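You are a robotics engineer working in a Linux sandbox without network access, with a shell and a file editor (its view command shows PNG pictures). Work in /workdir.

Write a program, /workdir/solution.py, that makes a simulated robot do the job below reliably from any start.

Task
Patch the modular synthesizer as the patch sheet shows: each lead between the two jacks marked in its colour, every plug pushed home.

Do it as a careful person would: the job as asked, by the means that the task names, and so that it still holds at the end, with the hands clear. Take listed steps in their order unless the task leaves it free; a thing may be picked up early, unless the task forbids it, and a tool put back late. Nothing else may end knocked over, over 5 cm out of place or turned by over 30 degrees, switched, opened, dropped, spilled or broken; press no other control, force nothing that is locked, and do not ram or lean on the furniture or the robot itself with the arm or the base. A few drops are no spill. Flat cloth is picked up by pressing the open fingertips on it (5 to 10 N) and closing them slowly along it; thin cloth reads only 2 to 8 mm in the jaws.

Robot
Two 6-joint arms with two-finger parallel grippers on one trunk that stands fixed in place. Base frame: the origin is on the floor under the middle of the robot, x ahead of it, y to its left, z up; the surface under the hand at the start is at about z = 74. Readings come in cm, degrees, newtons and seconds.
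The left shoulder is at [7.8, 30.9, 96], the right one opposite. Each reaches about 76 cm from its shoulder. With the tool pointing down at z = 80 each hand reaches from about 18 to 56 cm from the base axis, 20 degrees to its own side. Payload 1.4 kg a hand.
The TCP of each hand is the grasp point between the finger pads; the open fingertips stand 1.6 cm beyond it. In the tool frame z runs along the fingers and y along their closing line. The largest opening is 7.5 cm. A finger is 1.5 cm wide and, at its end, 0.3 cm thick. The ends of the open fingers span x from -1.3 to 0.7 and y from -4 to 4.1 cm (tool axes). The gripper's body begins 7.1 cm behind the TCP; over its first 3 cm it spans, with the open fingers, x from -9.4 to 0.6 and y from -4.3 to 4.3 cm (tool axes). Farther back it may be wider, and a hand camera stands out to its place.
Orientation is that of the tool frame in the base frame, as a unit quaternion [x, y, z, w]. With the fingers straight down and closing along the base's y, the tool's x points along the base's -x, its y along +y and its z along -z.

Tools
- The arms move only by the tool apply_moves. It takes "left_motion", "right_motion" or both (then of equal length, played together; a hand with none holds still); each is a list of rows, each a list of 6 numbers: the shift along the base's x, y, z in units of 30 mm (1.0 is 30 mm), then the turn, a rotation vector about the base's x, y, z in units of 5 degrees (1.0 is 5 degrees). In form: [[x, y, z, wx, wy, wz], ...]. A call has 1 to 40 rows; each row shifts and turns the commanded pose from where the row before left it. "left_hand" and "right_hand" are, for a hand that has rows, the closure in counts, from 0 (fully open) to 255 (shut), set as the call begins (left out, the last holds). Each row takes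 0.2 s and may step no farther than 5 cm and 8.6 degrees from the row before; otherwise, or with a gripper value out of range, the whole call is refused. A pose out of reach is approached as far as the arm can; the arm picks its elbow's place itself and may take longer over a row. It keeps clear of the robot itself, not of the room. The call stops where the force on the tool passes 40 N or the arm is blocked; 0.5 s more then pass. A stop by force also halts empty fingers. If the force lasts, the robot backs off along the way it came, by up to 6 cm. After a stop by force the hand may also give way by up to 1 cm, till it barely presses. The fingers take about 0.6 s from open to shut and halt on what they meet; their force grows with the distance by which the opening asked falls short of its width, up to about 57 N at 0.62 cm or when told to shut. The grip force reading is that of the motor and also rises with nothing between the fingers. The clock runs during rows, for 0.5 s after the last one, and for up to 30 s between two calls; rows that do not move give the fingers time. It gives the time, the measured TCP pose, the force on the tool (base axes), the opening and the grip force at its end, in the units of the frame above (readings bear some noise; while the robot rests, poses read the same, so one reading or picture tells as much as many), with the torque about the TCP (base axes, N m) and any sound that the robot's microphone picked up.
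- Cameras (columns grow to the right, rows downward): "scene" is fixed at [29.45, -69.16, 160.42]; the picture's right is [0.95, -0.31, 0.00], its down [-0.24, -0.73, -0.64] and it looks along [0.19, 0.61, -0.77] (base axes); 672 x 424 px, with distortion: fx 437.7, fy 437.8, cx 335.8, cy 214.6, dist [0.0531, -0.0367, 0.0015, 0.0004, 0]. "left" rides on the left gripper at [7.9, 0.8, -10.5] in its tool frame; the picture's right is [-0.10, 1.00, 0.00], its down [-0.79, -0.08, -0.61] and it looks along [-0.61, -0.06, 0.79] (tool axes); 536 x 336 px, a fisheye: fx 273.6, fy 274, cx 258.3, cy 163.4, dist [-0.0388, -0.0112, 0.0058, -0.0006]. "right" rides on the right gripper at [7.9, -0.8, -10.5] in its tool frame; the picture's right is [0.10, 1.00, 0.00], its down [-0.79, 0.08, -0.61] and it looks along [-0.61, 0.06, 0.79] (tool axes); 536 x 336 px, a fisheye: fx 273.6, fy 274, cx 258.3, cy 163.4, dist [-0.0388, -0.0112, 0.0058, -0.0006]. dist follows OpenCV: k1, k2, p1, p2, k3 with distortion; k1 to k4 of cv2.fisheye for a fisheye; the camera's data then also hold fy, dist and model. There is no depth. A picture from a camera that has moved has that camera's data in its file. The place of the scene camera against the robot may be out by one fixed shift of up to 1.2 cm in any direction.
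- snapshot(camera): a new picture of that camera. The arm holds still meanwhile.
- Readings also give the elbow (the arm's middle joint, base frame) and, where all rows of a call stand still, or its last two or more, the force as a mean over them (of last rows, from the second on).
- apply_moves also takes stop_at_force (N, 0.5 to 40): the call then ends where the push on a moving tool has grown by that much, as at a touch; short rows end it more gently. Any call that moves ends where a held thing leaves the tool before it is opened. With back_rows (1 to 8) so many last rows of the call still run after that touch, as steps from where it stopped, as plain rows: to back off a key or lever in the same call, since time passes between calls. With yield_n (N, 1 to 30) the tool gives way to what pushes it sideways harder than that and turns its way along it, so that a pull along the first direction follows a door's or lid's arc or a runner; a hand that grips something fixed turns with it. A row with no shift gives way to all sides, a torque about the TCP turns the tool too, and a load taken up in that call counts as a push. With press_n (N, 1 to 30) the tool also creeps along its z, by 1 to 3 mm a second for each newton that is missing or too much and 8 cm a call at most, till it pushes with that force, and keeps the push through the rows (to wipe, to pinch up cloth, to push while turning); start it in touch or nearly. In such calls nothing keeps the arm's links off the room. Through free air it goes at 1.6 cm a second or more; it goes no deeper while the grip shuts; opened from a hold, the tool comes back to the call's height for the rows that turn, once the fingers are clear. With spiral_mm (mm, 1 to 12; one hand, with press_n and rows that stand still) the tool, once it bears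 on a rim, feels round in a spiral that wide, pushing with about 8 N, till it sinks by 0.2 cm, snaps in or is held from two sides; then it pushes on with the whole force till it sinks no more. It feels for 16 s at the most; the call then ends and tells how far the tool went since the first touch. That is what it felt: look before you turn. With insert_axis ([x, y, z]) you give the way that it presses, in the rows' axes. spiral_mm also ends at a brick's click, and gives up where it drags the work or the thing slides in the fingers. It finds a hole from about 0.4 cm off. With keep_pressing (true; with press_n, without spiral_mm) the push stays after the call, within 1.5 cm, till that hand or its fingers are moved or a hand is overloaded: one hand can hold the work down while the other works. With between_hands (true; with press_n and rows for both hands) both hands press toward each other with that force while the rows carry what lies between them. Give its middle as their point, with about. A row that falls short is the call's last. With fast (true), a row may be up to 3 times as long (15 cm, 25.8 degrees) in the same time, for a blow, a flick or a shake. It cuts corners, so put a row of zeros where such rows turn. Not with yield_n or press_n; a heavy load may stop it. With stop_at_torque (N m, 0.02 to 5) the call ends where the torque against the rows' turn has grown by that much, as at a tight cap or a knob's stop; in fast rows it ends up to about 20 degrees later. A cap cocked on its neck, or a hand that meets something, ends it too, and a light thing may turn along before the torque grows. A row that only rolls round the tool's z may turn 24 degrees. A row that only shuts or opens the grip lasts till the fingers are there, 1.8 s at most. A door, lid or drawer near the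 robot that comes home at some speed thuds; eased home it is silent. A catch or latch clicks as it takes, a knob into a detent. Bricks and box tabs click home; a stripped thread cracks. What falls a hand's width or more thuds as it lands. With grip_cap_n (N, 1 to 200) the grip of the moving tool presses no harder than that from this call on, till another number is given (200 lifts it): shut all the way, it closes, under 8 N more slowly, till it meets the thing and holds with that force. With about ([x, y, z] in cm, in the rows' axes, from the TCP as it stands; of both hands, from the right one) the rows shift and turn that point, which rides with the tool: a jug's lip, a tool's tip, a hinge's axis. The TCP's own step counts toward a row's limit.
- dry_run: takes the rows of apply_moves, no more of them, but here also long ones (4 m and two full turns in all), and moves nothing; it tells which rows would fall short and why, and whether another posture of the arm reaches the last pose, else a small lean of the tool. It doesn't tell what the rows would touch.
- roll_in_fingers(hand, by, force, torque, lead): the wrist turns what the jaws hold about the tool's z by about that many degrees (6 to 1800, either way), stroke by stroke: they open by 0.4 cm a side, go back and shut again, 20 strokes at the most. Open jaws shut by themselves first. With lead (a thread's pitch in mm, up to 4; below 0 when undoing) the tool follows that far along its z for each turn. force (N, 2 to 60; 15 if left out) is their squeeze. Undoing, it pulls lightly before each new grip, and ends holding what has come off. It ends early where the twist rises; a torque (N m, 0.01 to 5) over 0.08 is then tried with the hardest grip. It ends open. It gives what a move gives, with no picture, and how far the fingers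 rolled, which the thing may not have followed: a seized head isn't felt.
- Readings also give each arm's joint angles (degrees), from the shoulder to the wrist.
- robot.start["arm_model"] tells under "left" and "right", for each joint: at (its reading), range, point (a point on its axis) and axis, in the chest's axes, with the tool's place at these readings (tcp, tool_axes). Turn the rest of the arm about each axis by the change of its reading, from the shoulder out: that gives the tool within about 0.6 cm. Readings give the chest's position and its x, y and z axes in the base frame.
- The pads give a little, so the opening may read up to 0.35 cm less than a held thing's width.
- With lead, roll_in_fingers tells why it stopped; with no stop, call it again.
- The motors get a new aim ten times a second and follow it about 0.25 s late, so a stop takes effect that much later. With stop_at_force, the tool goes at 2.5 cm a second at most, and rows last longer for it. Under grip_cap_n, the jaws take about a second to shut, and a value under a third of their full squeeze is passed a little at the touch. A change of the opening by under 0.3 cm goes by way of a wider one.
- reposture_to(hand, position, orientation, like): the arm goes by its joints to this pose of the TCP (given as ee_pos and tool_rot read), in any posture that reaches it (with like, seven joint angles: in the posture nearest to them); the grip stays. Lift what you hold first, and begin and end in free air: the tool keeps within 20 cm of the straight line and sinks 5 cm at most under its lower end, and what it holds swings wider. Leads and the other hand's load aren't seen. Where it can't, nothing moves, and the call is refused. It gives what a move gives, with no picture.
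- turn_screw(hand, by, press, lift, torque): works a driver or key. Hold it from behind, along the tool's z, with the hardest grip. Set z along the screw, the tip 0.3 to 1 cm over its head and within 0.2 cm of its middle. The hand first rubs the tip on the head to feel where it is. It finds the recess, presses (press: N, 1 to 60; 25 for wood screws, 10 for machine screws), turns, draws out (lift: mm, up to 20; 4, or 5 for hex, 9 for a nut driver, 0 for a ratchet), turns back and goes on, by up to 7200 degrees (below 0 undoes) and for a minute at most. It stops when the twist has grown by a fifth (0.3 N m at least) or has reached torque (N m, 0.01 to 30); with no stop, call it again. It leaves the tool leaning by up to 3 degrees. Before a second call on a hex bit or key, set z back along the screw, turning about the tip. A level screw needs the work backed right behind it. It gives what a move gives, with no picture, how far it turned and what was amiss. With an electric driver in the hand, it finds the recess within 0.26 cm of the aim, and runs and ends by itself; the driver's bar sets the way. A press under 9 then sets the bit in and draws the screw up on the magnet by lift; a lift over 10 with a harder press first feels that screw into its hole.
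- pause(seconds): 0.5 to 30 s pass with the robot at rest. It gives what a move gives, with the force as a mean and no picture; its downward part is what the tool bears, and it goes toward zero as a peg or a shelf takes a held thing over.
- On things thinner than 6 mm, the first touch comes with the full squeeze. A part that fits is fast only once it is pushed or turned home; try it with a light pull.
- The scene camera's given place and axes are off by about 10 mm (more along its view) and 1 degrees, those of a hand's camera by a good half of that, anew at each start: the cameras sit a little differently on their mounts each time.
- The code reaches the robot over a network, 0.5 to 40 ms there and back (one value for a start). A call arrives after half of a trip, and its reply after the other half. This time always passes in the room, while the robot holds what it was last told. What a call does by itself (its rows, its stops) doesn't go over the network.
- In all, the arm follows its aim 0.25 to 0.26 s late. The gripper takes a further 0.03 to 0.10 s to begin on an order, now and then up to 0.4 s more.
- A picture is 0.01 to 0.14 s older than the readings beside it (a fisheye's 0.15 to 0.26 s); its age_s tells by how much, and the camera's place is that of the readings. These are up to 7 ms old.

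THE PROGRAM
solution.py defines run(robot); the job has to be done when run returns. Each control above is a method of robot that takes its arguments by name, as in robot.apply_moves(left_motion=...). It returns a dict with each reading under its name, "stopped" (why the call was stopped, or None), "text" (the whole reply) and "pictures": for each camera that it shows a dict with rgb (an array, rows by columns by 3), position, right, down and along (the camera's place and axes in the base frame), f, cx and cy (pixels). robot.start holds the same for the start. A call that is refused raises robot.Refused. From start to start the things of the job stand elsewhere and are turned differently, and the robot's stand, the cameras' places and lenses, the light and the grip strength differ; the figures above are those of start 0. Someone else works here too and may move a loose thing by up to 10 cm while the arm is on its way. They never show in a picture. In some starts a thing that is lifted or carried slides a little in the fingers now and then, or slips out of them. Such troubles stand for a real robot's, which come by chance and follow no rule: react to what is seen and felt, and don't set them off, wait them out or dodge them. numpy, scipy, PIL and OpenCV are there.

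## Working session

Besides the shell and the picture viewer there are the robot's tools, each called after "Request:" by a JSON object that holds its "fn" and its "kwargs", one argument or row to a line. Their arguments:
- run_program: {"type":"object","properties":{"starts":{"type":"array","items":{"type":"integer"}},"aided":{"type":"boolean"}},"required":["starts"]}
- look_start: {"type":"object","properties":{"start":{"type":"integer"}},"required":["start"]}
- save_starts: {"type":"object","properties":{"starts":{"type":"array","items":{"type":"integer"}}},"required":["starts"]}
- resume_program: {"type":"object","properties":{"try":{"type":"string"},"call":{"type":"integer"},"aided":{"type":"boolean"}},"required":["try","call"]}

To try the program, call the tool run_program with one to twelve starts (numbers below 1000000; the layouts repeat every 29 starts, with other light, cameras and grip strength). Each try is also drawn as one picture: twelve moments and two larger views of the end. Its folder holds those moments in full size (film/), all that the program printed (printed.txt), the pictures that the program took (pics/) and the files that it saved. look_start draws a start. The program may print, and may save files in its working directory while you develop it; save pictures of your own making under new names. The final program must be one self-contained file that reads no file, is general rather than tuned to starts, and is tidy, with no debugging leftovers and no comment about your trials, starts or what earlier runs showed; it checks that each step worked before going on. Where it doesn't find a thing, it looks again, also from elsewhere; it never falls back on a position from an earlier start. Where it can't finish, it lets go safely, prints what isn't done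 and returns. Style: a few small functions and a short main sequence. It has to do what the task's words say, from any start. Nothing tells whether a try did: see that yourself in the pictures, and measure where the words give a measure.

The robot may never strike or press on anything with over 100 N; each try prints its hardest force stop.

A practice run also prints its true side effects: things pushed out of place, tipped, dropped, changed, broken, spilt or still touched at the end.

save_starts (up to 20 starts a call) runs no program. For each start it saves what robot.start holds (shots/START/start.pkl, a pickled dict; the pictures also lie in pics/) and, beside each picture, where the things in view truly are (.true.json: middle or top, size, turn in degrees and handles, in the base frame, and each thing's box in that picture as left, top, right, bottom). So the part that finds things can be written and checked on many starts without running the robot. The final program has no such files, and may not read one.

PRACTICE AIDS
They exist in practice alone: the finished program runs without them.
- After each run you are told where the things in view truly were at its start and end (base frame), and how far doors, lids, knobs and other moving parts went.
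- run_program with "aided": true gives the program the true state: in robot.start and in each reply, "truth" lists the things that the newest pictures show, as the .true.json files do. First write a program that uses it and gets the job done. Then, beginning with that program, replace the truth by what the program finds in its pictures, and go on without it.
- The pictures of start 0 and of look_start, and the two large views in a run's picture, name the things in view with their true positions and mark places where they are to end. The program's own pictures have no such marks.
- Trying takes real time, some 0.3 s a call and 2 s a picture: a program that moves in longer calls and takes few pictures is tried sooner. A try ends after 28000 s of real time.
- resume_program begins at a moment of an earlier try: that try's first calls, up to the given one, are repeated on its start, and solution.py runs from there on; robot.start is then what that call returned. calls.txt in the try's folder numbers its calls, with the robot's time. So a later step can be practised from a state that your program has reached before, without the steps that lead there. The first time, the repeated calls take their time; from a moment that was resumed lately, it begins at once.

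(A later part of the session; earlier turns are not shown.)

```bash
cd /workdir && ls && wc -l src/*
```

```text
__pycache__
a1.py
a10.py
a11.py
a2.py
a3.py
a4.py
a5.py
a6.py
a7.py
a8.py
a9.py
build.py
core.py
core016.py
dev.py
ev.py
lib.py
pics
rod.py
rod2.py
runs
shots
show.py
solution.py
src
src_016
src_017
src_021
start0
summ.py
t1.py
t10.py
t11.py
t12.py
t13.py
t14.py
t15.py
t16.py
t17.py
t18.py
t19.py
t2.py
t20.py
t21.py
t22.py
t23.py
t24.py
t25.py
t26.py
t27.py
t28.py
t29.py
t3.py
t30.py
t31.py
t32.py
t33.py
t34.py
t4.py
t5.py
t6.py
t7.py
t8.py
t9.py
tmp
tools.py
x1.py
x2.py
x3.py
x4.py
x5.py
x6.py
  132 src/1_geometry.py
  205 src/2_vision.py
   89 src/3_plugs.py
  159 src/4_arm.py
  129 src/5_bench.py
  163 src/6_fetch.py
  162 src/7_job.py
   54 src/dbg.py
 1093 total
```

```bash
cd /workdir && cat src/1_geometry.py src/2_vision.py
```

```text
"""Patch a modular synthesizer as its patch sheet shows. Lengths are in cm, angles in degrees.

Poses are 4 x 4 frames. A board (the panel or the sheet) has x along its rows of jacks, y up its
slope and z out of its face. A plug has its origin in the middle of the barrel's rear face, x toward
the tip and z toward the hand.
"""
from contextlib import suppress
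from itertools import product

import cv2
import numpy as np
from numpy.linalg import inv, norm
from scipy.ndimage import map_coordinates
from scipy.spatial.transform import Rotation

# The instrument
JACKS = np.array([((column - 5.5) * 2.9, y, 0) for y, columns in
                  ((0, (0, 2, 3, 4, 6, 7, 10, 11)), (4.6, (0, 1, 2, 5, 6, 8, 9, 11))) for column in columns])
KNOBS = np.array([((module - 2.5) * 5.8, 11.9, 0) for module in range(6)])
SCREWS = np.array([(x + side, y, 0) for x in KNOBS[:, 0] for side in (-2, 2) for y in (-2, 16.8)])
PANEL_SLOPE, PANEL_HEIGHT, CASE_HALF_WIDTH = 35, 80.0, 18.8
SHEET_SLOPE, SHEET_HEIGHT, SHEET_SCALE = 60, 83.5, np.array([1.12, 0.97, 1])
TABLE, MAT = 74.0, 74.9

# The leads: a plug's radius, and how far its boot, coloured barrel and tip reach along it
RADIUS, BOOT, BARREL, TIP = 0.7, -1.2, 3.05, 6.6
HUES = {"red": (3, 11), "orange": (24, 10), "yellow": (52, 15),
        "green": (122, 32), "blue": (221, 22), "purple": (288, 28)}

# The arms: which readings are real joints, by how much friction makes each trail its aim, and N m per radian
JOINTS = [0, 1, 3, 4, 5, 6]
DRAG = np.array([0.3, 1.15, 0.85, 0.65, 0.55, 0.6])
STIFFNESS = np.array([80, 80, 80, 15, 12, 10])


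class Trouble(Exception):
    """A step did not work."""


class Stopped(Trouble):
    """An arm did not get to the end of its move."""


# ---------------------------------------------------------------- frames

def frame(rotation, origin=(0, 0, 0)):
    pose = np.eye(4)
    pose[:3, :3], pose[:3, 3] = rotation, origin
    return pose


def shift(x, y, z):
    return frame(np.eye(3), (x, y, z))


def turn(x, y, z):
    """The frame turned by a rotation vector."""
    return frame(cv2.Rodrigues(np.radians([x, y, z]))[0])


def rotation_vector(pose):
    return Rotation.from_matrix(pose[:3, :3]).as_rotvec(degrees=True)


def apply(pose, points):
    return np.asarray(points, float) @ pose[:3, :3].T + pose[:3, 3]


def tool_at(point, pitch, yaw=0):
    """The tool at a point, its fingers leaning forward from straight down by the pitch."""
    return shift(*point) @ turn(0, 0, yaw) @ turn(0, 180 - pitch, 0)


def board_at(point, slope, yaw):
    return shift(*point) @ turn(0, 0, yaw - 90) @ turn(slope, 0, 0)


def at_height(pose, z):
    return shift(0, 0, z - pose[2, 3]) @ pose


def distance(pose, other):
    return norm((pose - other)[:3, 3])


def heading(direction):
    return np.degrees(np.arctan2(direction[1], direction[0]))


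def ramp(value, start, end):
    return np.clip((value - start) / (end - start), 0, 1)


def nudge(change):
    """The frame for three shifts and three turns."""
    return shift(*change[:3]) @ turn(*change[3:])


def difference(pose, expected):
    """The three shifts and three turns that lead from an expected pose to a pose."""
    between = inv(expected) @ pose
    return np.r_[between[:3, 3], rotation_vector(between)]


def straight(start, end, count):
    """Poses in even steps from one pose to another."""
    return [start @ nudge(step / count * difference(end, start)) for step in range(1, count + 1)]


def spread(*deviations):
    """The covariance of quantities with these standard deviations."""
    return np.diag(np.square(deviations))


def linearise(function, at):
    value = function(at)
    return value, np.transpose([(function(at + step) - value) * 1000 for step in np.eye(len(at)) / 1000])


def adjust(pose, misfit, expected, doubt):
    """Make a pose's misfit least, heedless of outliers, given where it is expected and with what covariance.

    Gives the pose and its covariance.
    """
    for _ in range(5):
        miss, slope = linearise(lambda change: misfit(pose @ nudge(change)), np.zeros(6))
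        weighted = slope.T / (1 + miss ** 2)
        covariance = inv(weighted @ slope + inv(doubt))
        pose = pose @ nudge(-covariance @ (weighted @ miss + inv(doubt) @ difference(pose, expected)))
    return pose, covariance


# ---------------------------------------------------------------- pictures

class View:
    """A picture from a hand's fisheye camera, with the camera's pose."""

    def __init__(self, picture, pose):
        self.rgb = np.asarray(picture["rgb"], np.float32)
        self.pose = pose
        self.focal = np.array([picture["f"], picture["fy"]])
        self.centre = np.array([picture["cx"], picture["cy"]])
        self.lens = np.r_[np.asarray(picture["dist"])[::-1], 1]

    @property
    def eye(self):
        return self.pose[:3, 3]

    def project(self, points):
        local = (points - self.eye) @ self.pose[:3, :3]
        off = np.hypot(local[..., 0], local[..., 1]) + 1e-9
        angle = np.arctan2(off, local[..., 2])
        scale = angle * np.polyval(self.lens, angle ** 2) / off
        return local[..., :2] * scale[..., None] * self.focal + self.centre

    def rays(self, pixels):
        flat = (np.asarray(pixels, float) - self.centre) / self.focal
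        angle = off = norm(flat, axis=-1, keepdims=True) + 1e-9
        for _ in range(8):
            angle = off / np.polyval(self.lens, angle ** 2)
        return np.concatenate([flat / off * np.sin(angle), np.cos(angle)], -1) @ self.pose[:3, :3].T

    def gaps(self, points, edges, normals):
        """By how many pixels points lie outside their edges."""
        return ((self.project(points) - edges) * normals).sum(1)

    def rectify(self, board, step, margin=0):
        """The picture redrawn on the plane of a board."""
        pixels = self.project(apply(board, board_grid(step, margin))).astype(np.float32)
        return cv2.remap(self.rgb, pixels, None, cv2.INTER_CUBIC)

    def tint(self, colour, slack=0):
        """How surely (0 to 1) each pixel has a lead's hue, give or take the slack. Wood is as warm as some, but paler."""
        hue, saturation, value = cv2.split(cv2.cvtColor(self.rgb, cv2.COLOR_RGB2HSV))
        middle, width = HUES[colour]
        off = np.abs((hue - middle + 180) % 360 - 180) - slack
        least = np.interp(hue, [0, 12, 27, 60, 80, 330, 360], [0.5, 0.55, 0.68, 0.4, 0.27, 0.27, 0.5])
        return (ramp(off, width + 2, width - 2) * ramp(saturation, least - 0.04, least + 0.04)
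                * ramp(saturation * value, 12, 24)).astype(np.float32)


def sample(image, pixels):
    if image.ndim == 3:
        return np.stack([sample(channel, pixels) for channel in cv2.split(image)], -1)
    return map_coordinates(image, [pixels[..., 1], pixels[..., 0]], order=1)


def peak_offset(before, at, after):
    return np.clip(0.5 * (before - after) / np.minimum(before - 2 * at + after, -1e-9), -1, 1)


def find_edges(image, pixels, normals, reach, tint=None):
    """The steepest fall (in a colour picture: change) along each normal, and its size.

    With a tint, an edge counts for more where the tint ends at it.
    """
    steps = np.arange(-reach - 0.75, reach + 0.8, 0.25)
    profile = sample(image, pixels[:, None] + steps[:, None] * normals[:, None])
    fall = profile[:, :-6] - profile[:, 6:]
    fall = cv2.GaussianBlur(norm(fall, axis=-1) if image.ndim == 3 else fall, (0, 1), 2)
    favour = 1
    if tint is not None:
        inner, outer = (sample(tint, pixels[:, None] + (steps[3:-3, None] + side) * normals[:, None]) for side in (-2, 2.5))
        favour = (0.3 + inner) * (1.25 - outer)
    peaks = fall >= cv2.dilate(fall, np.ones((1, 3)))
    best = np.clip((fall * favour * peaks).argmax(1), 1, fall.shape[1] - 2)
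    before, at, after = (fall[np.arange(len(best)), best + k] for k in (-1, 0, 1))
    found = steps[best + 3] + 0.25 * peak_offset(before, at, after)
    return pixels + found[:, None] * normals, np.where((at >= before) & (at >= after), at, 0)


def normals_of(tangents):
    return np.c_[tangents[:, 1], -tangents[:, 0]] / (norm(tangents, axis=1, keepdims=True) + 1e-12)


# ---------------------------------------------------------------- the camera on the hand

def finger_outline():
    """Points on the outline of the open fingers, and the outline's direction at them (tool axes)."""
    z = np.linspace(-3.5, 1.3, 16)
    back = np.c_[np.full(16, 0.7), 3.75 + np.interp(z, [-4, -2, 0, 1.6], [1.97, 1.09, 0.52, 0.29]), z]
    end = np.linspace((0.7, 3.97, 1.6), (0.7, 3.82, 1.6), 5)
    sole = np.linspace((0.45, 3.75, 1.6), (0, 3.75, 1.6), 4)
    z = np.linspace(1.3, -2, 14)
    front = np.c_[np.interp(z, [-2, 0, 1.6], [-3, -1.8, -0.41]), np.full(14, 3.75), z]
    parts = [(part * (1, side, 1), side) for side in (-1, 1) for part in (back, end, sole, front)]
    return (np.vstack([part for part, _ in parts]),
            np.vstack([-side * np.gradient(part, axis=0) for part, side in parts]))


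def fit_mount(pictures, nominal):
    """The camera's true pose on the hand, from the open fingers in its pictures; None if unclear."""
    view = View(pictures[0], nominal)
    darkness = 255 - np.max([np.mean(picture["rgb"], axis=2) for picture in pictures], axis=0).astype(np.float32)
    points, along = finger_outline()
    normals = normals_of(view.project(points + 0.01 * along) - view.project(points))
    shifts = np.mgrid[-1.5:1.6:0.15, -1.5:1.6:0.15, -1.5:1.6:0.15].reshape(3, -1).T
    pixels, soft = view.project(points + shifts[:, None]), cv2.GaussianBlur(darkness, (0, 0), 1)
    contrast = sample(soft, pixels - 1.5 * normals) - sample(soft, pixels + 1.5 * normals)
    hand = shift(*shifts[np.sqrt(np.maximum(contrast, 0)).sum(1).argmax()])
    for reach in (4, 2.5, 2):
        edges, contrast = find_edges(darkness, view.project(apply(hand, points)), normals, reach)
        hand, _ = adjust(hand, lambda pose: 2 * ramp(contrast, 2, 10) * view.gaps(apply(pose, points), edges, normals),
                         np.eye(4), spread(2, 2, 2, 0.3, 0.3, 0.3))
    good = (contrast > 9) & (np.abs(view.gaps(apply(hand, points), edges, normals)) < 0.8)
    dbg("mount", hand[:3, 3], rotation_vector(hand), good.reshape(2, -1).mean(1))  #DBG
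    return inv(hand) @ nominal if good.reshape(2, -1).mean(1).min() > 0.7 else None


# ---------------------------------------------------------------- the panel and the sheet

def board_grid(step, margin=0):
    x, y = np.meshgrid(np.arange(-21 - margin, 21.001 + margin, step), np.arange(-4 - margin, 19.001 + margin, step))
    return np.stack([x, y, 0 * x], -1)


class Board:
    """A flat face known by its marks: groups of (places, half the size of a mark, its discs' radius and brightness)."""

    def __init__(self, slope, height, *groups):
        self.slope, self.height = slope, height
        image = np.zeros(board_grid(0.05).shape[:2], np.float32)
        for places, _, discs in groups:
            for (x, y, _), (radius, brightness) in product(places, discs):
                cv2.circle(image, (round((x + 21) * 320), round((y + 4) * 320)), round(radius * 320), brightness, -1, shift=4)
        self.looks = {step: cv2.GaussianBlur(image, (0, 0), np.hypot(1.8, 6 * step))[::round(step * 20), ::round(step * 20)]
                      for step in (0.05, 0.1)}
        self.marks = np.vstack([np.c_[places[:, :2].round(1), np.full(len(places), half)] for places, half, _ in groups])

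    @staticmethod
    def patch(image, mark, step, margin=0):
        x, y, half = mark
        left, top, size = round((x + 21 - half) / step), round((y + 4 - half) / step), round(2 * (half + margin) / step) + 1
        return image[top:top + size, left:left + size]

    def match(self, view, pose, step, reach):
        """For each mark, how well its look matches at each shift within the reach."""
        image = view.rectify(pose, step, reach).min(2)
        return [cv2.matchTemplate(self.patch(image, mark, step, reach), self.patch(self.looks[step], mark, step),
                                  cv2.TM_CCOEFF_NORMED) for mark in self.marks]

    def fit(self, view, expected, reach):
        """Refine a pose that is off by up to the reach. Gives how many marks fit, the pose and its covariance."""
        votes = sum(cv2.dilate(np.maximum(score - 0.5, 0), np.ones((7, 7))) for score in self.match(view, expected, 0.1, reach))
        y, x = np.unravel_index(cv2.GaussianBlur(votes, (0, 0), 2).argmax(), votes.shape)
        board = expected @ shift(x * 0.1 - reach, y * 0.1 - reach, 0)
        for step, reach, scale in ((0.1, 0.8, 3), (0.1, 0.5, 1), (0.05, 0.25, 0.3)):
            points, seen = [], []
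            for (u, v, _), score in zip(self.marks, self.match(view, board, step, reach)):
                y, x = np.unravel_index(score.argmax(), score.shape)
                if score[y, x] > 0.7 and 0 < min(x, y) and max(x, y) < len(score) - 1:
                    points.append((u, v, 0))
                    seen.append((u + (x + peak_offset(*score[y, x - 1:x + 2])) * step - reach,
                                 v + (y + peak_offset(*score[y - 1:y + 2, x])) * step - reach, 0))
            if len(points) < 8:
                return 0, board, None
            pixels = view.project(apply(board, seen))
            board, doubt = adjust(board, lambda pose: (view.project(apply(pose, points)) - pixels).ravel() / scale,
                                  expected, spread(5, 5, 5, 6, 6, 6))
        return int((norm(view.project(apply(board, points)) - pixels, axis=1) < 0.7).sum()), board, doubt

    def search(self, view):
        """Find the board anywhere on the table by its jacks, and fit it."""
        spots = np.zeros(view.rgb.shape[:2], np.float32)
        for size in (9, 11, 13, 17, 21, 27):
            padded = np.pad(view.rgb.min(2), size // 2, mode="edge")
            pattern = cv2.resize(self.patch(self.looks[0.05], self.marks[0], 0.05), (size, size), interpolation=cv2.INTER_AREA)
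            spots = np.maximum(spots, cv2.matchTemplate(padded, pattern, cv2.TM_CCOEFF_NORMED))
        spots = cv2.GaussianBlur(cv2.dilate(ramp(spots, 0.55, 0.8), np.ones((5, 5))), (0, 0), 2)
        places = np.mgrid[20:95:0.8, -50:60:0.8, self.height:self.height + 1].reshape(3, -1).T
        guesses = []
        for yaw in range(-32, 33, 4):
            offsets = apply(board_at((0, 0, 0), self.slope, yaw), self.marks[:len(JACKS)] * (1, 1, 0))
            score = sample(spots, view.project(places[:, None] + offsets)).sum(1)
            guesses.append((score.max(), board_at(places[score.argmax()], self.slope, yaw)))
        guesses.sort(key=lambda guess: -guess[0])
        return max((self.fit(view, pose, 3) for _, pose in guesses[:4]), key=lambda fit: fit[0])


PANEL = Board(PANEL_SLOPE, PANEL_HEIGHT, (JACKS, 1.1, [(0.85, 1), (0.4, -0.2)]), (SCREWS, 0.5, [(0.22, 1)]))
SHEET = Board(SHEET_SLOPE, SHEET_HEIGHT, (JACKS * SHEET_SCALE, 1.2, [(0.7, -1)]), (KNOBS * SHEET_SCALE, 1.9, [(1.3, -1)]))


def read_sheet(view):
    """The two jacks that the sheet marks in each colour; None unless every jack on it is plain to see."""
    count, sheet, _ = SHEET.search(view)
    ring = np.array([(np.cos(angle), np.sin(angle), 0) for angle in np.arange(0, 6.2, np.pi / 6)])
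    around, inside = (sample(view.rgb, view.project(apply(sheet, (JACKS * SHEET_SCALE)[:, None] + radius * ring))) for radius in (1.4, 0.35))
    paper = np.percentile(around, 75, axis=(0, 1)) + 1
    hue, saturation, value = cv2.cvtColor(np.float32([inside.mean(1) / paper]), cv2.COLOR_RGB2HSV)[0].T
    dbg("sheet", count, sheet[:3, 3], paper, hue.round(), saturation * value, np.median(around / paper, axis=(1, 2)))  #DBG
    if count < 12 or np.median(around / paper, axis=(1, 2)).min() < 0.6:
        return None
    marked = {}
    for jack in np.flatnonzero(saturation * value > 0.2):
        marked.setdefault(min(HUES, key=lambda colour: abs((hue[jack] - HUES[colour][0] + 180) % 360 - 180)), []).append(jack)
    return marked if marked and all(len(jacks) == 2 for jacks in marked.values()) else None
```

```bash
cd /workdir && cat src/3_plugs.py src/4_arm.py
```

```text
# ---------------------------------------------------------------- the plugs

def plug_pattern(angle, step):
    """Weights that add up to 1 on a barrel lying at this heading, and to less on any other shape."""
    x, y = np.meshgrid(*[np.arange(-3, 3.001, step)] * 2)
    along, across = apply(turn(0, 0, -angle), np.stack([x, y, 0 * x], -1)).transpose(2, 0, 1)[:2]
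    across = np.abs(across)
    parts = ((1.0, (np.abs(along) < 1.4) & (across < 0.55)), (0.3, (np.abs(along + 2.3) < 0.5) & (across < 0.2)),
             (-1.0, (np.abs(along) < 2.4) & (np.abs(across - 1.3) < 0.3)), (-0.6, (np.abs(along - 2.5) < 0.5) & (across < 0.8)))
    return sum(weight * part / part.sum() for weight, part in parts).astype(np.float32) / 1.3


def spot_plugs(view, colour, panel, step=0.15):
    """The score and rough pose of the plugs of a colour that lie flat in a view, off the synthesizer."""
    x, y = np.meshgrid(np.arange(-30, 22, step) + panel[0, 3], np.arange(-32, 32, step) + view.eye[1])
    places = np.stack([x, y, 0 * x + MAT + RADIUS], -1)
    flat = cv2.remap(view.tint(colour), view.project(places).astype(np.float32), None, cv2.INTER_LINEAR)
    eye, ends = apply(inv(panel), view.eye), apply(inv(panel), places)
    crossing = eye + (ends - eye) * (eye[2] / (eye[2] - ends[..., 2:]))
    hidden = (np.abs(crossing[..., 0]) < CASE_HALF_WIDTH + 0.5) & (crossing[..., 1] > -3)
    angles = np.arange(-180, 180, 10)
    scores = np.array([cv2.filter2D(flat, -1, plug_pattern(angle, step)) for angle in angles])
    best, plugs = scores.max(0) * ~hidden * (np.abs(ends[..., 0]) < 56), []
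    while best.max() > 0.6 and len(plugs) < 3:
        row, column = np.unravel_index(best.argmax(), best.shape)
        plug = shift(*places[row, column]) @ turn(0, 0, angles[scores[:, row, column].argmax()]) @ shift(-BARREL / 2, 0, 0)
        plugs.append((best.max(), plug))
        dbg("spot", colour, best.max(), places[row, column], heading(plug[:, 0]))  #DBG
        cv2.line(best, *(np.int32((apply(plug, (x, 0, 0)) - places[0, 0])[:2] / step).tolist() for x in (-1.5, 4.5)), 0, round(2.4 / step))
    return plugs


def barrel_outline(view, plug):
    """Points of the barrel (plug axes) that make its outline in a view, and the outline's direction."""
    eye = apply(inv(plug), view.eye)
    facing, limb = np.arctan2(eye[2], eye[1]), np.arccos(min(RADIUS / norm(eye[1:]), 1))
    rear = 2 * np.pi - limb if eye[0] < 0 else -limb
    parts = [np.linspace(start, end, count + 2)[1:-1] for start, end, count in (
        ((0, -limb), (BARREL, -limb), 9), ((BARREL, -limb), (BARREL, limb), 13),
        ((BARREL, limb), (0, limb), 9), ((0, limb), (0, rear), 15))]
    parts = [np.c_[x, RADIUS * np.cos(facing + angle), RADIUS * np.sin(facing + angle)] for x, angle in map(np.transpose, parts)]
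    return np.vstack(parts), np.vstack([np.gradient(part, axis=0) for part in parts])


def centre_plug(view, tint, plug, reach):
    """Shift a plug across the line of sight, by up to the reach, onto the best patch of its colour."""
    outline = view.project(apply(plug, barrel_outline(view, plug)[0]))
    middle = apply(plug, (BARREL / 2, 0, 0))
    pixel, size = view.project(middle), view.focal[0] / norm(middle - view.eye)
    half, reach = int(np.abs(outline - pixel).max() + 0.6 * size), int(reach * size) + 1
    inside = cv2.fillConvexPoly(np.zeros((2 * half + 1,) * 2, np.uint8), cv2.convexHull(np.int32(outline - pixel + half + 0.5)), 1)
    gap = cv2.distanceTransform(1 - inside, cv2.DIST_L2, 3)
    around = (gap > 1) & (gap < 0.4 * size)
    patch = cv2.getRectSubPix(tint, (2 * (half + reach) + 1,) * 2, pixel.tolist())
    score = cv2.matchTemplate(patch, np.float32(inside / inside.sum() - around / around.sum()), cv2.TM_CCORR)
    score -= 0.1 * ((np.indices(score.shape) - reach) ** 2).sum(0) / reach ** 2
    found = pixel + np.array(np.unravel_index(score.argmax(), score.shape))[::-1] - reach
    return shift(*view.eye + view.rays(found) * norm(middle - view.eye) - middle) @ plug, score.max()


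def behind_fingers(view, points, tool, opening):
    """Which points the fingers hide in a view."""
    rays = points[:, None] + np.linspace(0, 0.5, 40)[:, None] * (view.eye - points[:, None])
    x, y, z = np.moveaxis(apply(inv(tool), rays), -1, 0)
    within = np.abs(np.abs(y) - opening / 2 - 0.3) < 0.3 + 0.15 * ramp(norm(rays - points[:, None], axis=2), 0, 1)
    return (within & (x < 0.85) & (z < 1.75) & (z < x + 2.2)).any(1)


def fit_plug(view, colour, expected, doubt, reach, tilts=(0,), hidden=lambda points: False):
    """Fit a plug's pose to its outline. Gives the share of the outline that fits, the pose and its covariance."""
    image, tint = view.rgb - 0.7 * view.rgb.mean(2, keepdims=True), view.tint(colour, slack=4)
    guesses = [centre_plug(view, tint, expected @ turn(0, tilt, 0), reach) for tilt in tilts]
    plug, score = guesses[np.argmax([score - 0.005 * abs(tilt) for (_, score), tilt in zip(guesses, tilts)])]
    for reach in (4, 3, 2, 1.5):
        points, along = barrel_outline(view, plug)
        pixels = view.project(apply(plug, points))
        normals = normals_of(view.project(apply(plug, points + 0.01 * along)) - pixels)
        normals *= np.sign(((pixels - pixels.mean(0)) * normals).sum())
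        edges, contrast = find_edges(image, pixels, normals, reach, tint)
        boot = view.project(apply(plug, np.linspace((-0.3, 0, 0), (BOOT - 0.5, 0, 0), 12)))
        size = view.focal[0] / norm(plug[:3, 3] - view.eye)
        free = (points[:, 0] > 0) | (norm(pixels[:, None] - boot, axis=2).min(1) > 0.45 * size)
        length = ramp(norm(view.project(apply(plug, points + along)) - pixels, axis=1), 0, 2) * free * (1 - hidden(apply(plug, points)))
        weight = ramp(contrast, 2, 8) * np.sqrt(length) * 4 / reach
        plug, covariance = adjust(plug, lambda pose: weight * view.gaps(apply(pose, points), edges, normals), expected, doubt)
    good = (contrast > 5) & (np.abs(view.gaps(apply(plug, points), edges, normals)) < 1.2)
    view.fit = (view.project(apply(plug, points)), edges, weight, view.gaps(apply(plug, points), edges, normals), score)  #DBG
    return length[good].sum() / (length.sum() + 1) * (score > 0.2), plug, covariance
# ---------------------------------------------------------------- the arms

class Arm:
    """One arm, steered by its joints so that their friction can be allowed for.

    Its errors are an offset of each joint's reading and a shift of its base. The sight of the panel tells them.
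    """

    def __init__(self, robot, side):
        self.robot, self.side, start = robot, side, robot.start
        model, chest = start["arm_model"][side], frame(np.transpose(start["chest axes"]), start["chest position"])
        self.zero, self.limits, points, axes = (np.array(model[key], float)[JOINTS] for key in ("at", "range", "point", "axis"))
        self.points, self.axes = apply(chest, points), axes / norm(axes, axis=1, keepdims=True) @ chest[:3, :3].T
        self.home = chest @ frame(Rotation.from_matrix(np.transpose(model["tool_axes"])).as_matrix(), model["tcp"])
        self.outward = 1 if side == "left" else -1
        self.errors, self.doubt = np.zeros(9), spread(2, 1.5, 1.5, 2.5, 3.5, 2.5, 1.5, 1.5, 0.6)
        self.read(start)
        self.aim, self.drag, self.bias = self.joints, DRAG, np.zeros(6)
        self.snapped, self.picked_at = False, None
        self.pictures = [start["pictures"][side]]
        axes = Rotation.from_matrix(np.transpose([self.pictures[0][key] for key in ("right", "down", "along")]))
        self.mount = inv(self.pose) @ frame(axes.as_matrix(), self.pictures[0]["position"])

    @property
    def pose(self):
        return self.chain(self.joints, self.errors)[0]

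    def read(self, reply):
        self.joints, self.width = np.array(reply[self.side + "_joint angles"], float)[JOINTS], reply[self.side + "_width"]
        self.force = np.array(reply[self.side + "_wrist_force"])  #DBG

    def chain(self, joints, errors=np.zeros(9)):
        """The tool's pose, and the joints' axes and a point on each, at these readings."""
        link, axes, points = shift(*errors[6:]), [], []
        for axis, point, angle in zip(self.axes, self.points, np.radians(joints + errors[:6] - self.zero)):
            axes.append(link[:3, :3] @ axis)
            points.append(apply(link, point))
            rotation = cv2.Rodrigues(axis * angle)[0]
            link = link @ frame(rotation, point - rotation @ point)
        return link @ self.home, np.array(axes), np.array(points)

    def correct(self, pose, doubt):
        """Learn the errors from where the tool is seen to be (a Kalman filter). False if that is not credible."""
        errors, prior = self.errors, self.doubt + spread(*[0.12] * 6, 0.02, 0.02, 0.02)
        for _ in range(3):
            miss, slope = linearise(lambda errors: difference(self.chain(self.joints, errors)[0], pose), errors)
            miss = miss + slope @ (self.errors - errors)
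            trust = inv(slope @ prior @ slope.T + doubt + spread(0.1, 0.1, 0.1, 0.3, 0.3, 0.3))
            errors = self.errors - prior @ slope.T @ trust @ miss
        dbg("  errors", self.side, errors, "miss", miss, "chi", miss @ trust @ miss)  #DBG
        if miss @ trust @ miss > 60:
            return False
        self.errors, self.doubt = errors, prior - prior @ slope.T @ trust @ slope @ prior
        return True

    def solve(self, pose, margin=1.5):
        """The joint readings that come nearest to a pose."""
        joints = np.array([heading(pose[:3, 3] - self.points[0]) * self.axes[0, 2], 30, 70, 40, 90, 0])
        for _ in range(30):
            tool, axes, points = self.chain(joints, self.errors)
            miss = np.r_[pose[:3, 3] - tool[:3, 3], 20 * np.radians(rotation_vector(pose @ inv(tool)))]
            if norm(miss) < 0.003:
                break
            jacobian = np.c_[np.cross(axes, tool[:3, 3] - points), 20 * axes].T
            step = np.degrees(np.linalg.solve(jacobian.T @ jacobian + np.eye(6), jacobian.T @ miss))
            joints = self.within(joints + step * min(1, 25 / np.abs(step).max()), margin)
        return joints

    def within(self, joints, margin=0.5):
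        return np.clip(joints, self.limits[:, 0] + margin, self.limits[:, 1] - margin)

    def reaches(self, *poses):
        return all(norm(difference(self.chain(self.solve(pose, 5), self.errors)[0], pose)) < 0.05 for pose in poses)

    def rows(self, start, end, pace):
        """Rows that turn the joints evenly from one aim to another, by at most the pace (cm) each."""
        count = 1
        while True:
            poses = [self.chain(joints)[0] for joints in np.linspace(start, end, count + 1)]
            rows = np.array([np.r_[(after - before)[:3, 3] / 3, rotation_vector(after @ inv(before)) / 5]
                             for before, after in zip(poses, poses[1:])])
            excess = max(norm(rows[:, :3], axis=1).max(), norm(rows[:, 3:], axis=1).max()) * 3 / pace
            if excess <= 1:
                return rows.tolist()
            count = int(np.ceil(count * excess))

    def send(self, rows, aim, opening=None):
        """Play rows that end at an aim, and let the arm come to rest."""
        hand = {} if opening is None else {self.side + "_hand": int(np.clip(round(255 - opening * 34.2), 0, 255))}
        rows = rows + [[0] * 6] * 2
        for first in range(0, len(rows), 40):
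            reply = self.robot.apply_moves(**{self.side + "_motion": rows[first:first + 40]}, **hand)
            self.read(reply)
            self.snapped |= "snap" in reply["text"]
            if reply["stopped"] or "out of reach" in reply["text"]:
                self.aim = self.joints
                raise Stopped(f"the {self.side} arm stopped short")
        self.aim = aim

    def aim_at(self, *aims, pace=1.5):
        aims = [self.aim, *map(self.within, aims)]
        self.send([row for start, end in zip(aims, aims[1:]) for row in self.rows(start, end, pace)], aims[-1])

    def renew_aim(self):
        """Give the aim outright, since a stop leaves it only roughly known. For free air."""
        pose = self.chain(self.aim)[0]
        self.read(self.robot.reposture_to(hand=self.side, position=pose[:3, 3].tolist(),
                                          orientation=Rotation.from_matrix(pose[:3, :3]).as_quat().tolist()))

    def move(self, *poses, pace=3.5, opening=None, touch=None):
        """Go through the poses, aiming each joint beyond its goal by as much as it will trail.

        A move that may end in a touch goes its last leg at that pace. The others teach how much the joints trail.
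        """
        rows, aim, goal = [], self.aim, self.joints
        for pose in poses:
            start, goal = goal, self.solve(pose)
            way = np.sign(goal - start) * (np.abs(goal - start) > 0.06)
            lag = np.where(way == 0, aim - start, self.bias + way * self.drag)
            if np.abs(start + lag - aim).max() > 0.2:
                rows, aim = rows + self.rows(aim, self.within(start + lag), 4.5), self.within(start + lag)
            rows, aim = rows + self.rows(aim, self.within(goal + lag), pose is poses[-1] and touch or pace), self.within(goal + lag)
        self.send(rows, aim, opening)
        if not touch:
            surprise = np.clip(goal - self.joints, -0.5, 0.5) * (np.abs(goal - start) > 0.3) / max(pace - 1.5, 1)
            self.bias, self.drag = self.bias + 0.2 * surprise, self.drag + 0.1 * way * surprise
        dbg("  move", self.side, len(rows), self.pose[:3, 3], "err", (self.pose - poses[-1])[:3, 3], rotation_vector(self.pose @ inv(poses[-1])), "dq", goal - start, "qerr", self.joints - goal, "F", self.force, "w", self.width, step=(self.side, pace, goal - start, aim - self.joints, self.joints - goal, touch))  #DBG

    def trim(self, point, line):
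        """Bring a point of the tool onto the x axis of a frame by two wrist joints, which do not stick as the others do."""
        for _ in range(5):
            tool, axes, points = self.chain(self.joints, self.errors)
            miss = apply(inv(line) @ tool, point)[1:]
            dbg("  trim", miss, (self.aim - self.joints)[3:5])  #DBG
            if norm(miss) < 0.08:
                return
            step = np.zeros(6)
            step[3:5] = -np.degrees(np.linalg.solve((np.cross(axes, apply(tool, point) - points)[3:5] @ line[:3, 1:3]).T, miss))
            slack = np.maximum(0.6 * self.drag - np.sign(step) * (self.aim - self.joints - self.bias), 0)
            self.aim_at(self.aim + (np.abs(step) > 0.1) * (np.clip(step, -3, 3) + np.sign(step) * slack))

    def spring(self, joints, point, force):
        """By how much the joints give when the tool bears a force at a point."""
        _, axes, points = self.chain(joints, self.errors)
        return np.degrees(np.cross(axes, (point - points) / 100) @ force / STIFFNESS)

    def press(self, pose, point, force):
        """Aim as far beyond a pose as makes a force at a point."""
        goal = self.solve(pose)
        self.aim_at(goal + self.bias + self.drag * np.clip(2 * (goal - self.joints), -1, 1) + self.spring(goal, point, force))

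    def grip(self, opening):
        self.send([[0] * 6] * 2, self.aim, opening)

    def holds_plug(self):
        return 1.0 < self.width < 1.6

    def snapshot(self):
        return self.robot.snapshot(camera=self.side)["pictures"][self.side]
```

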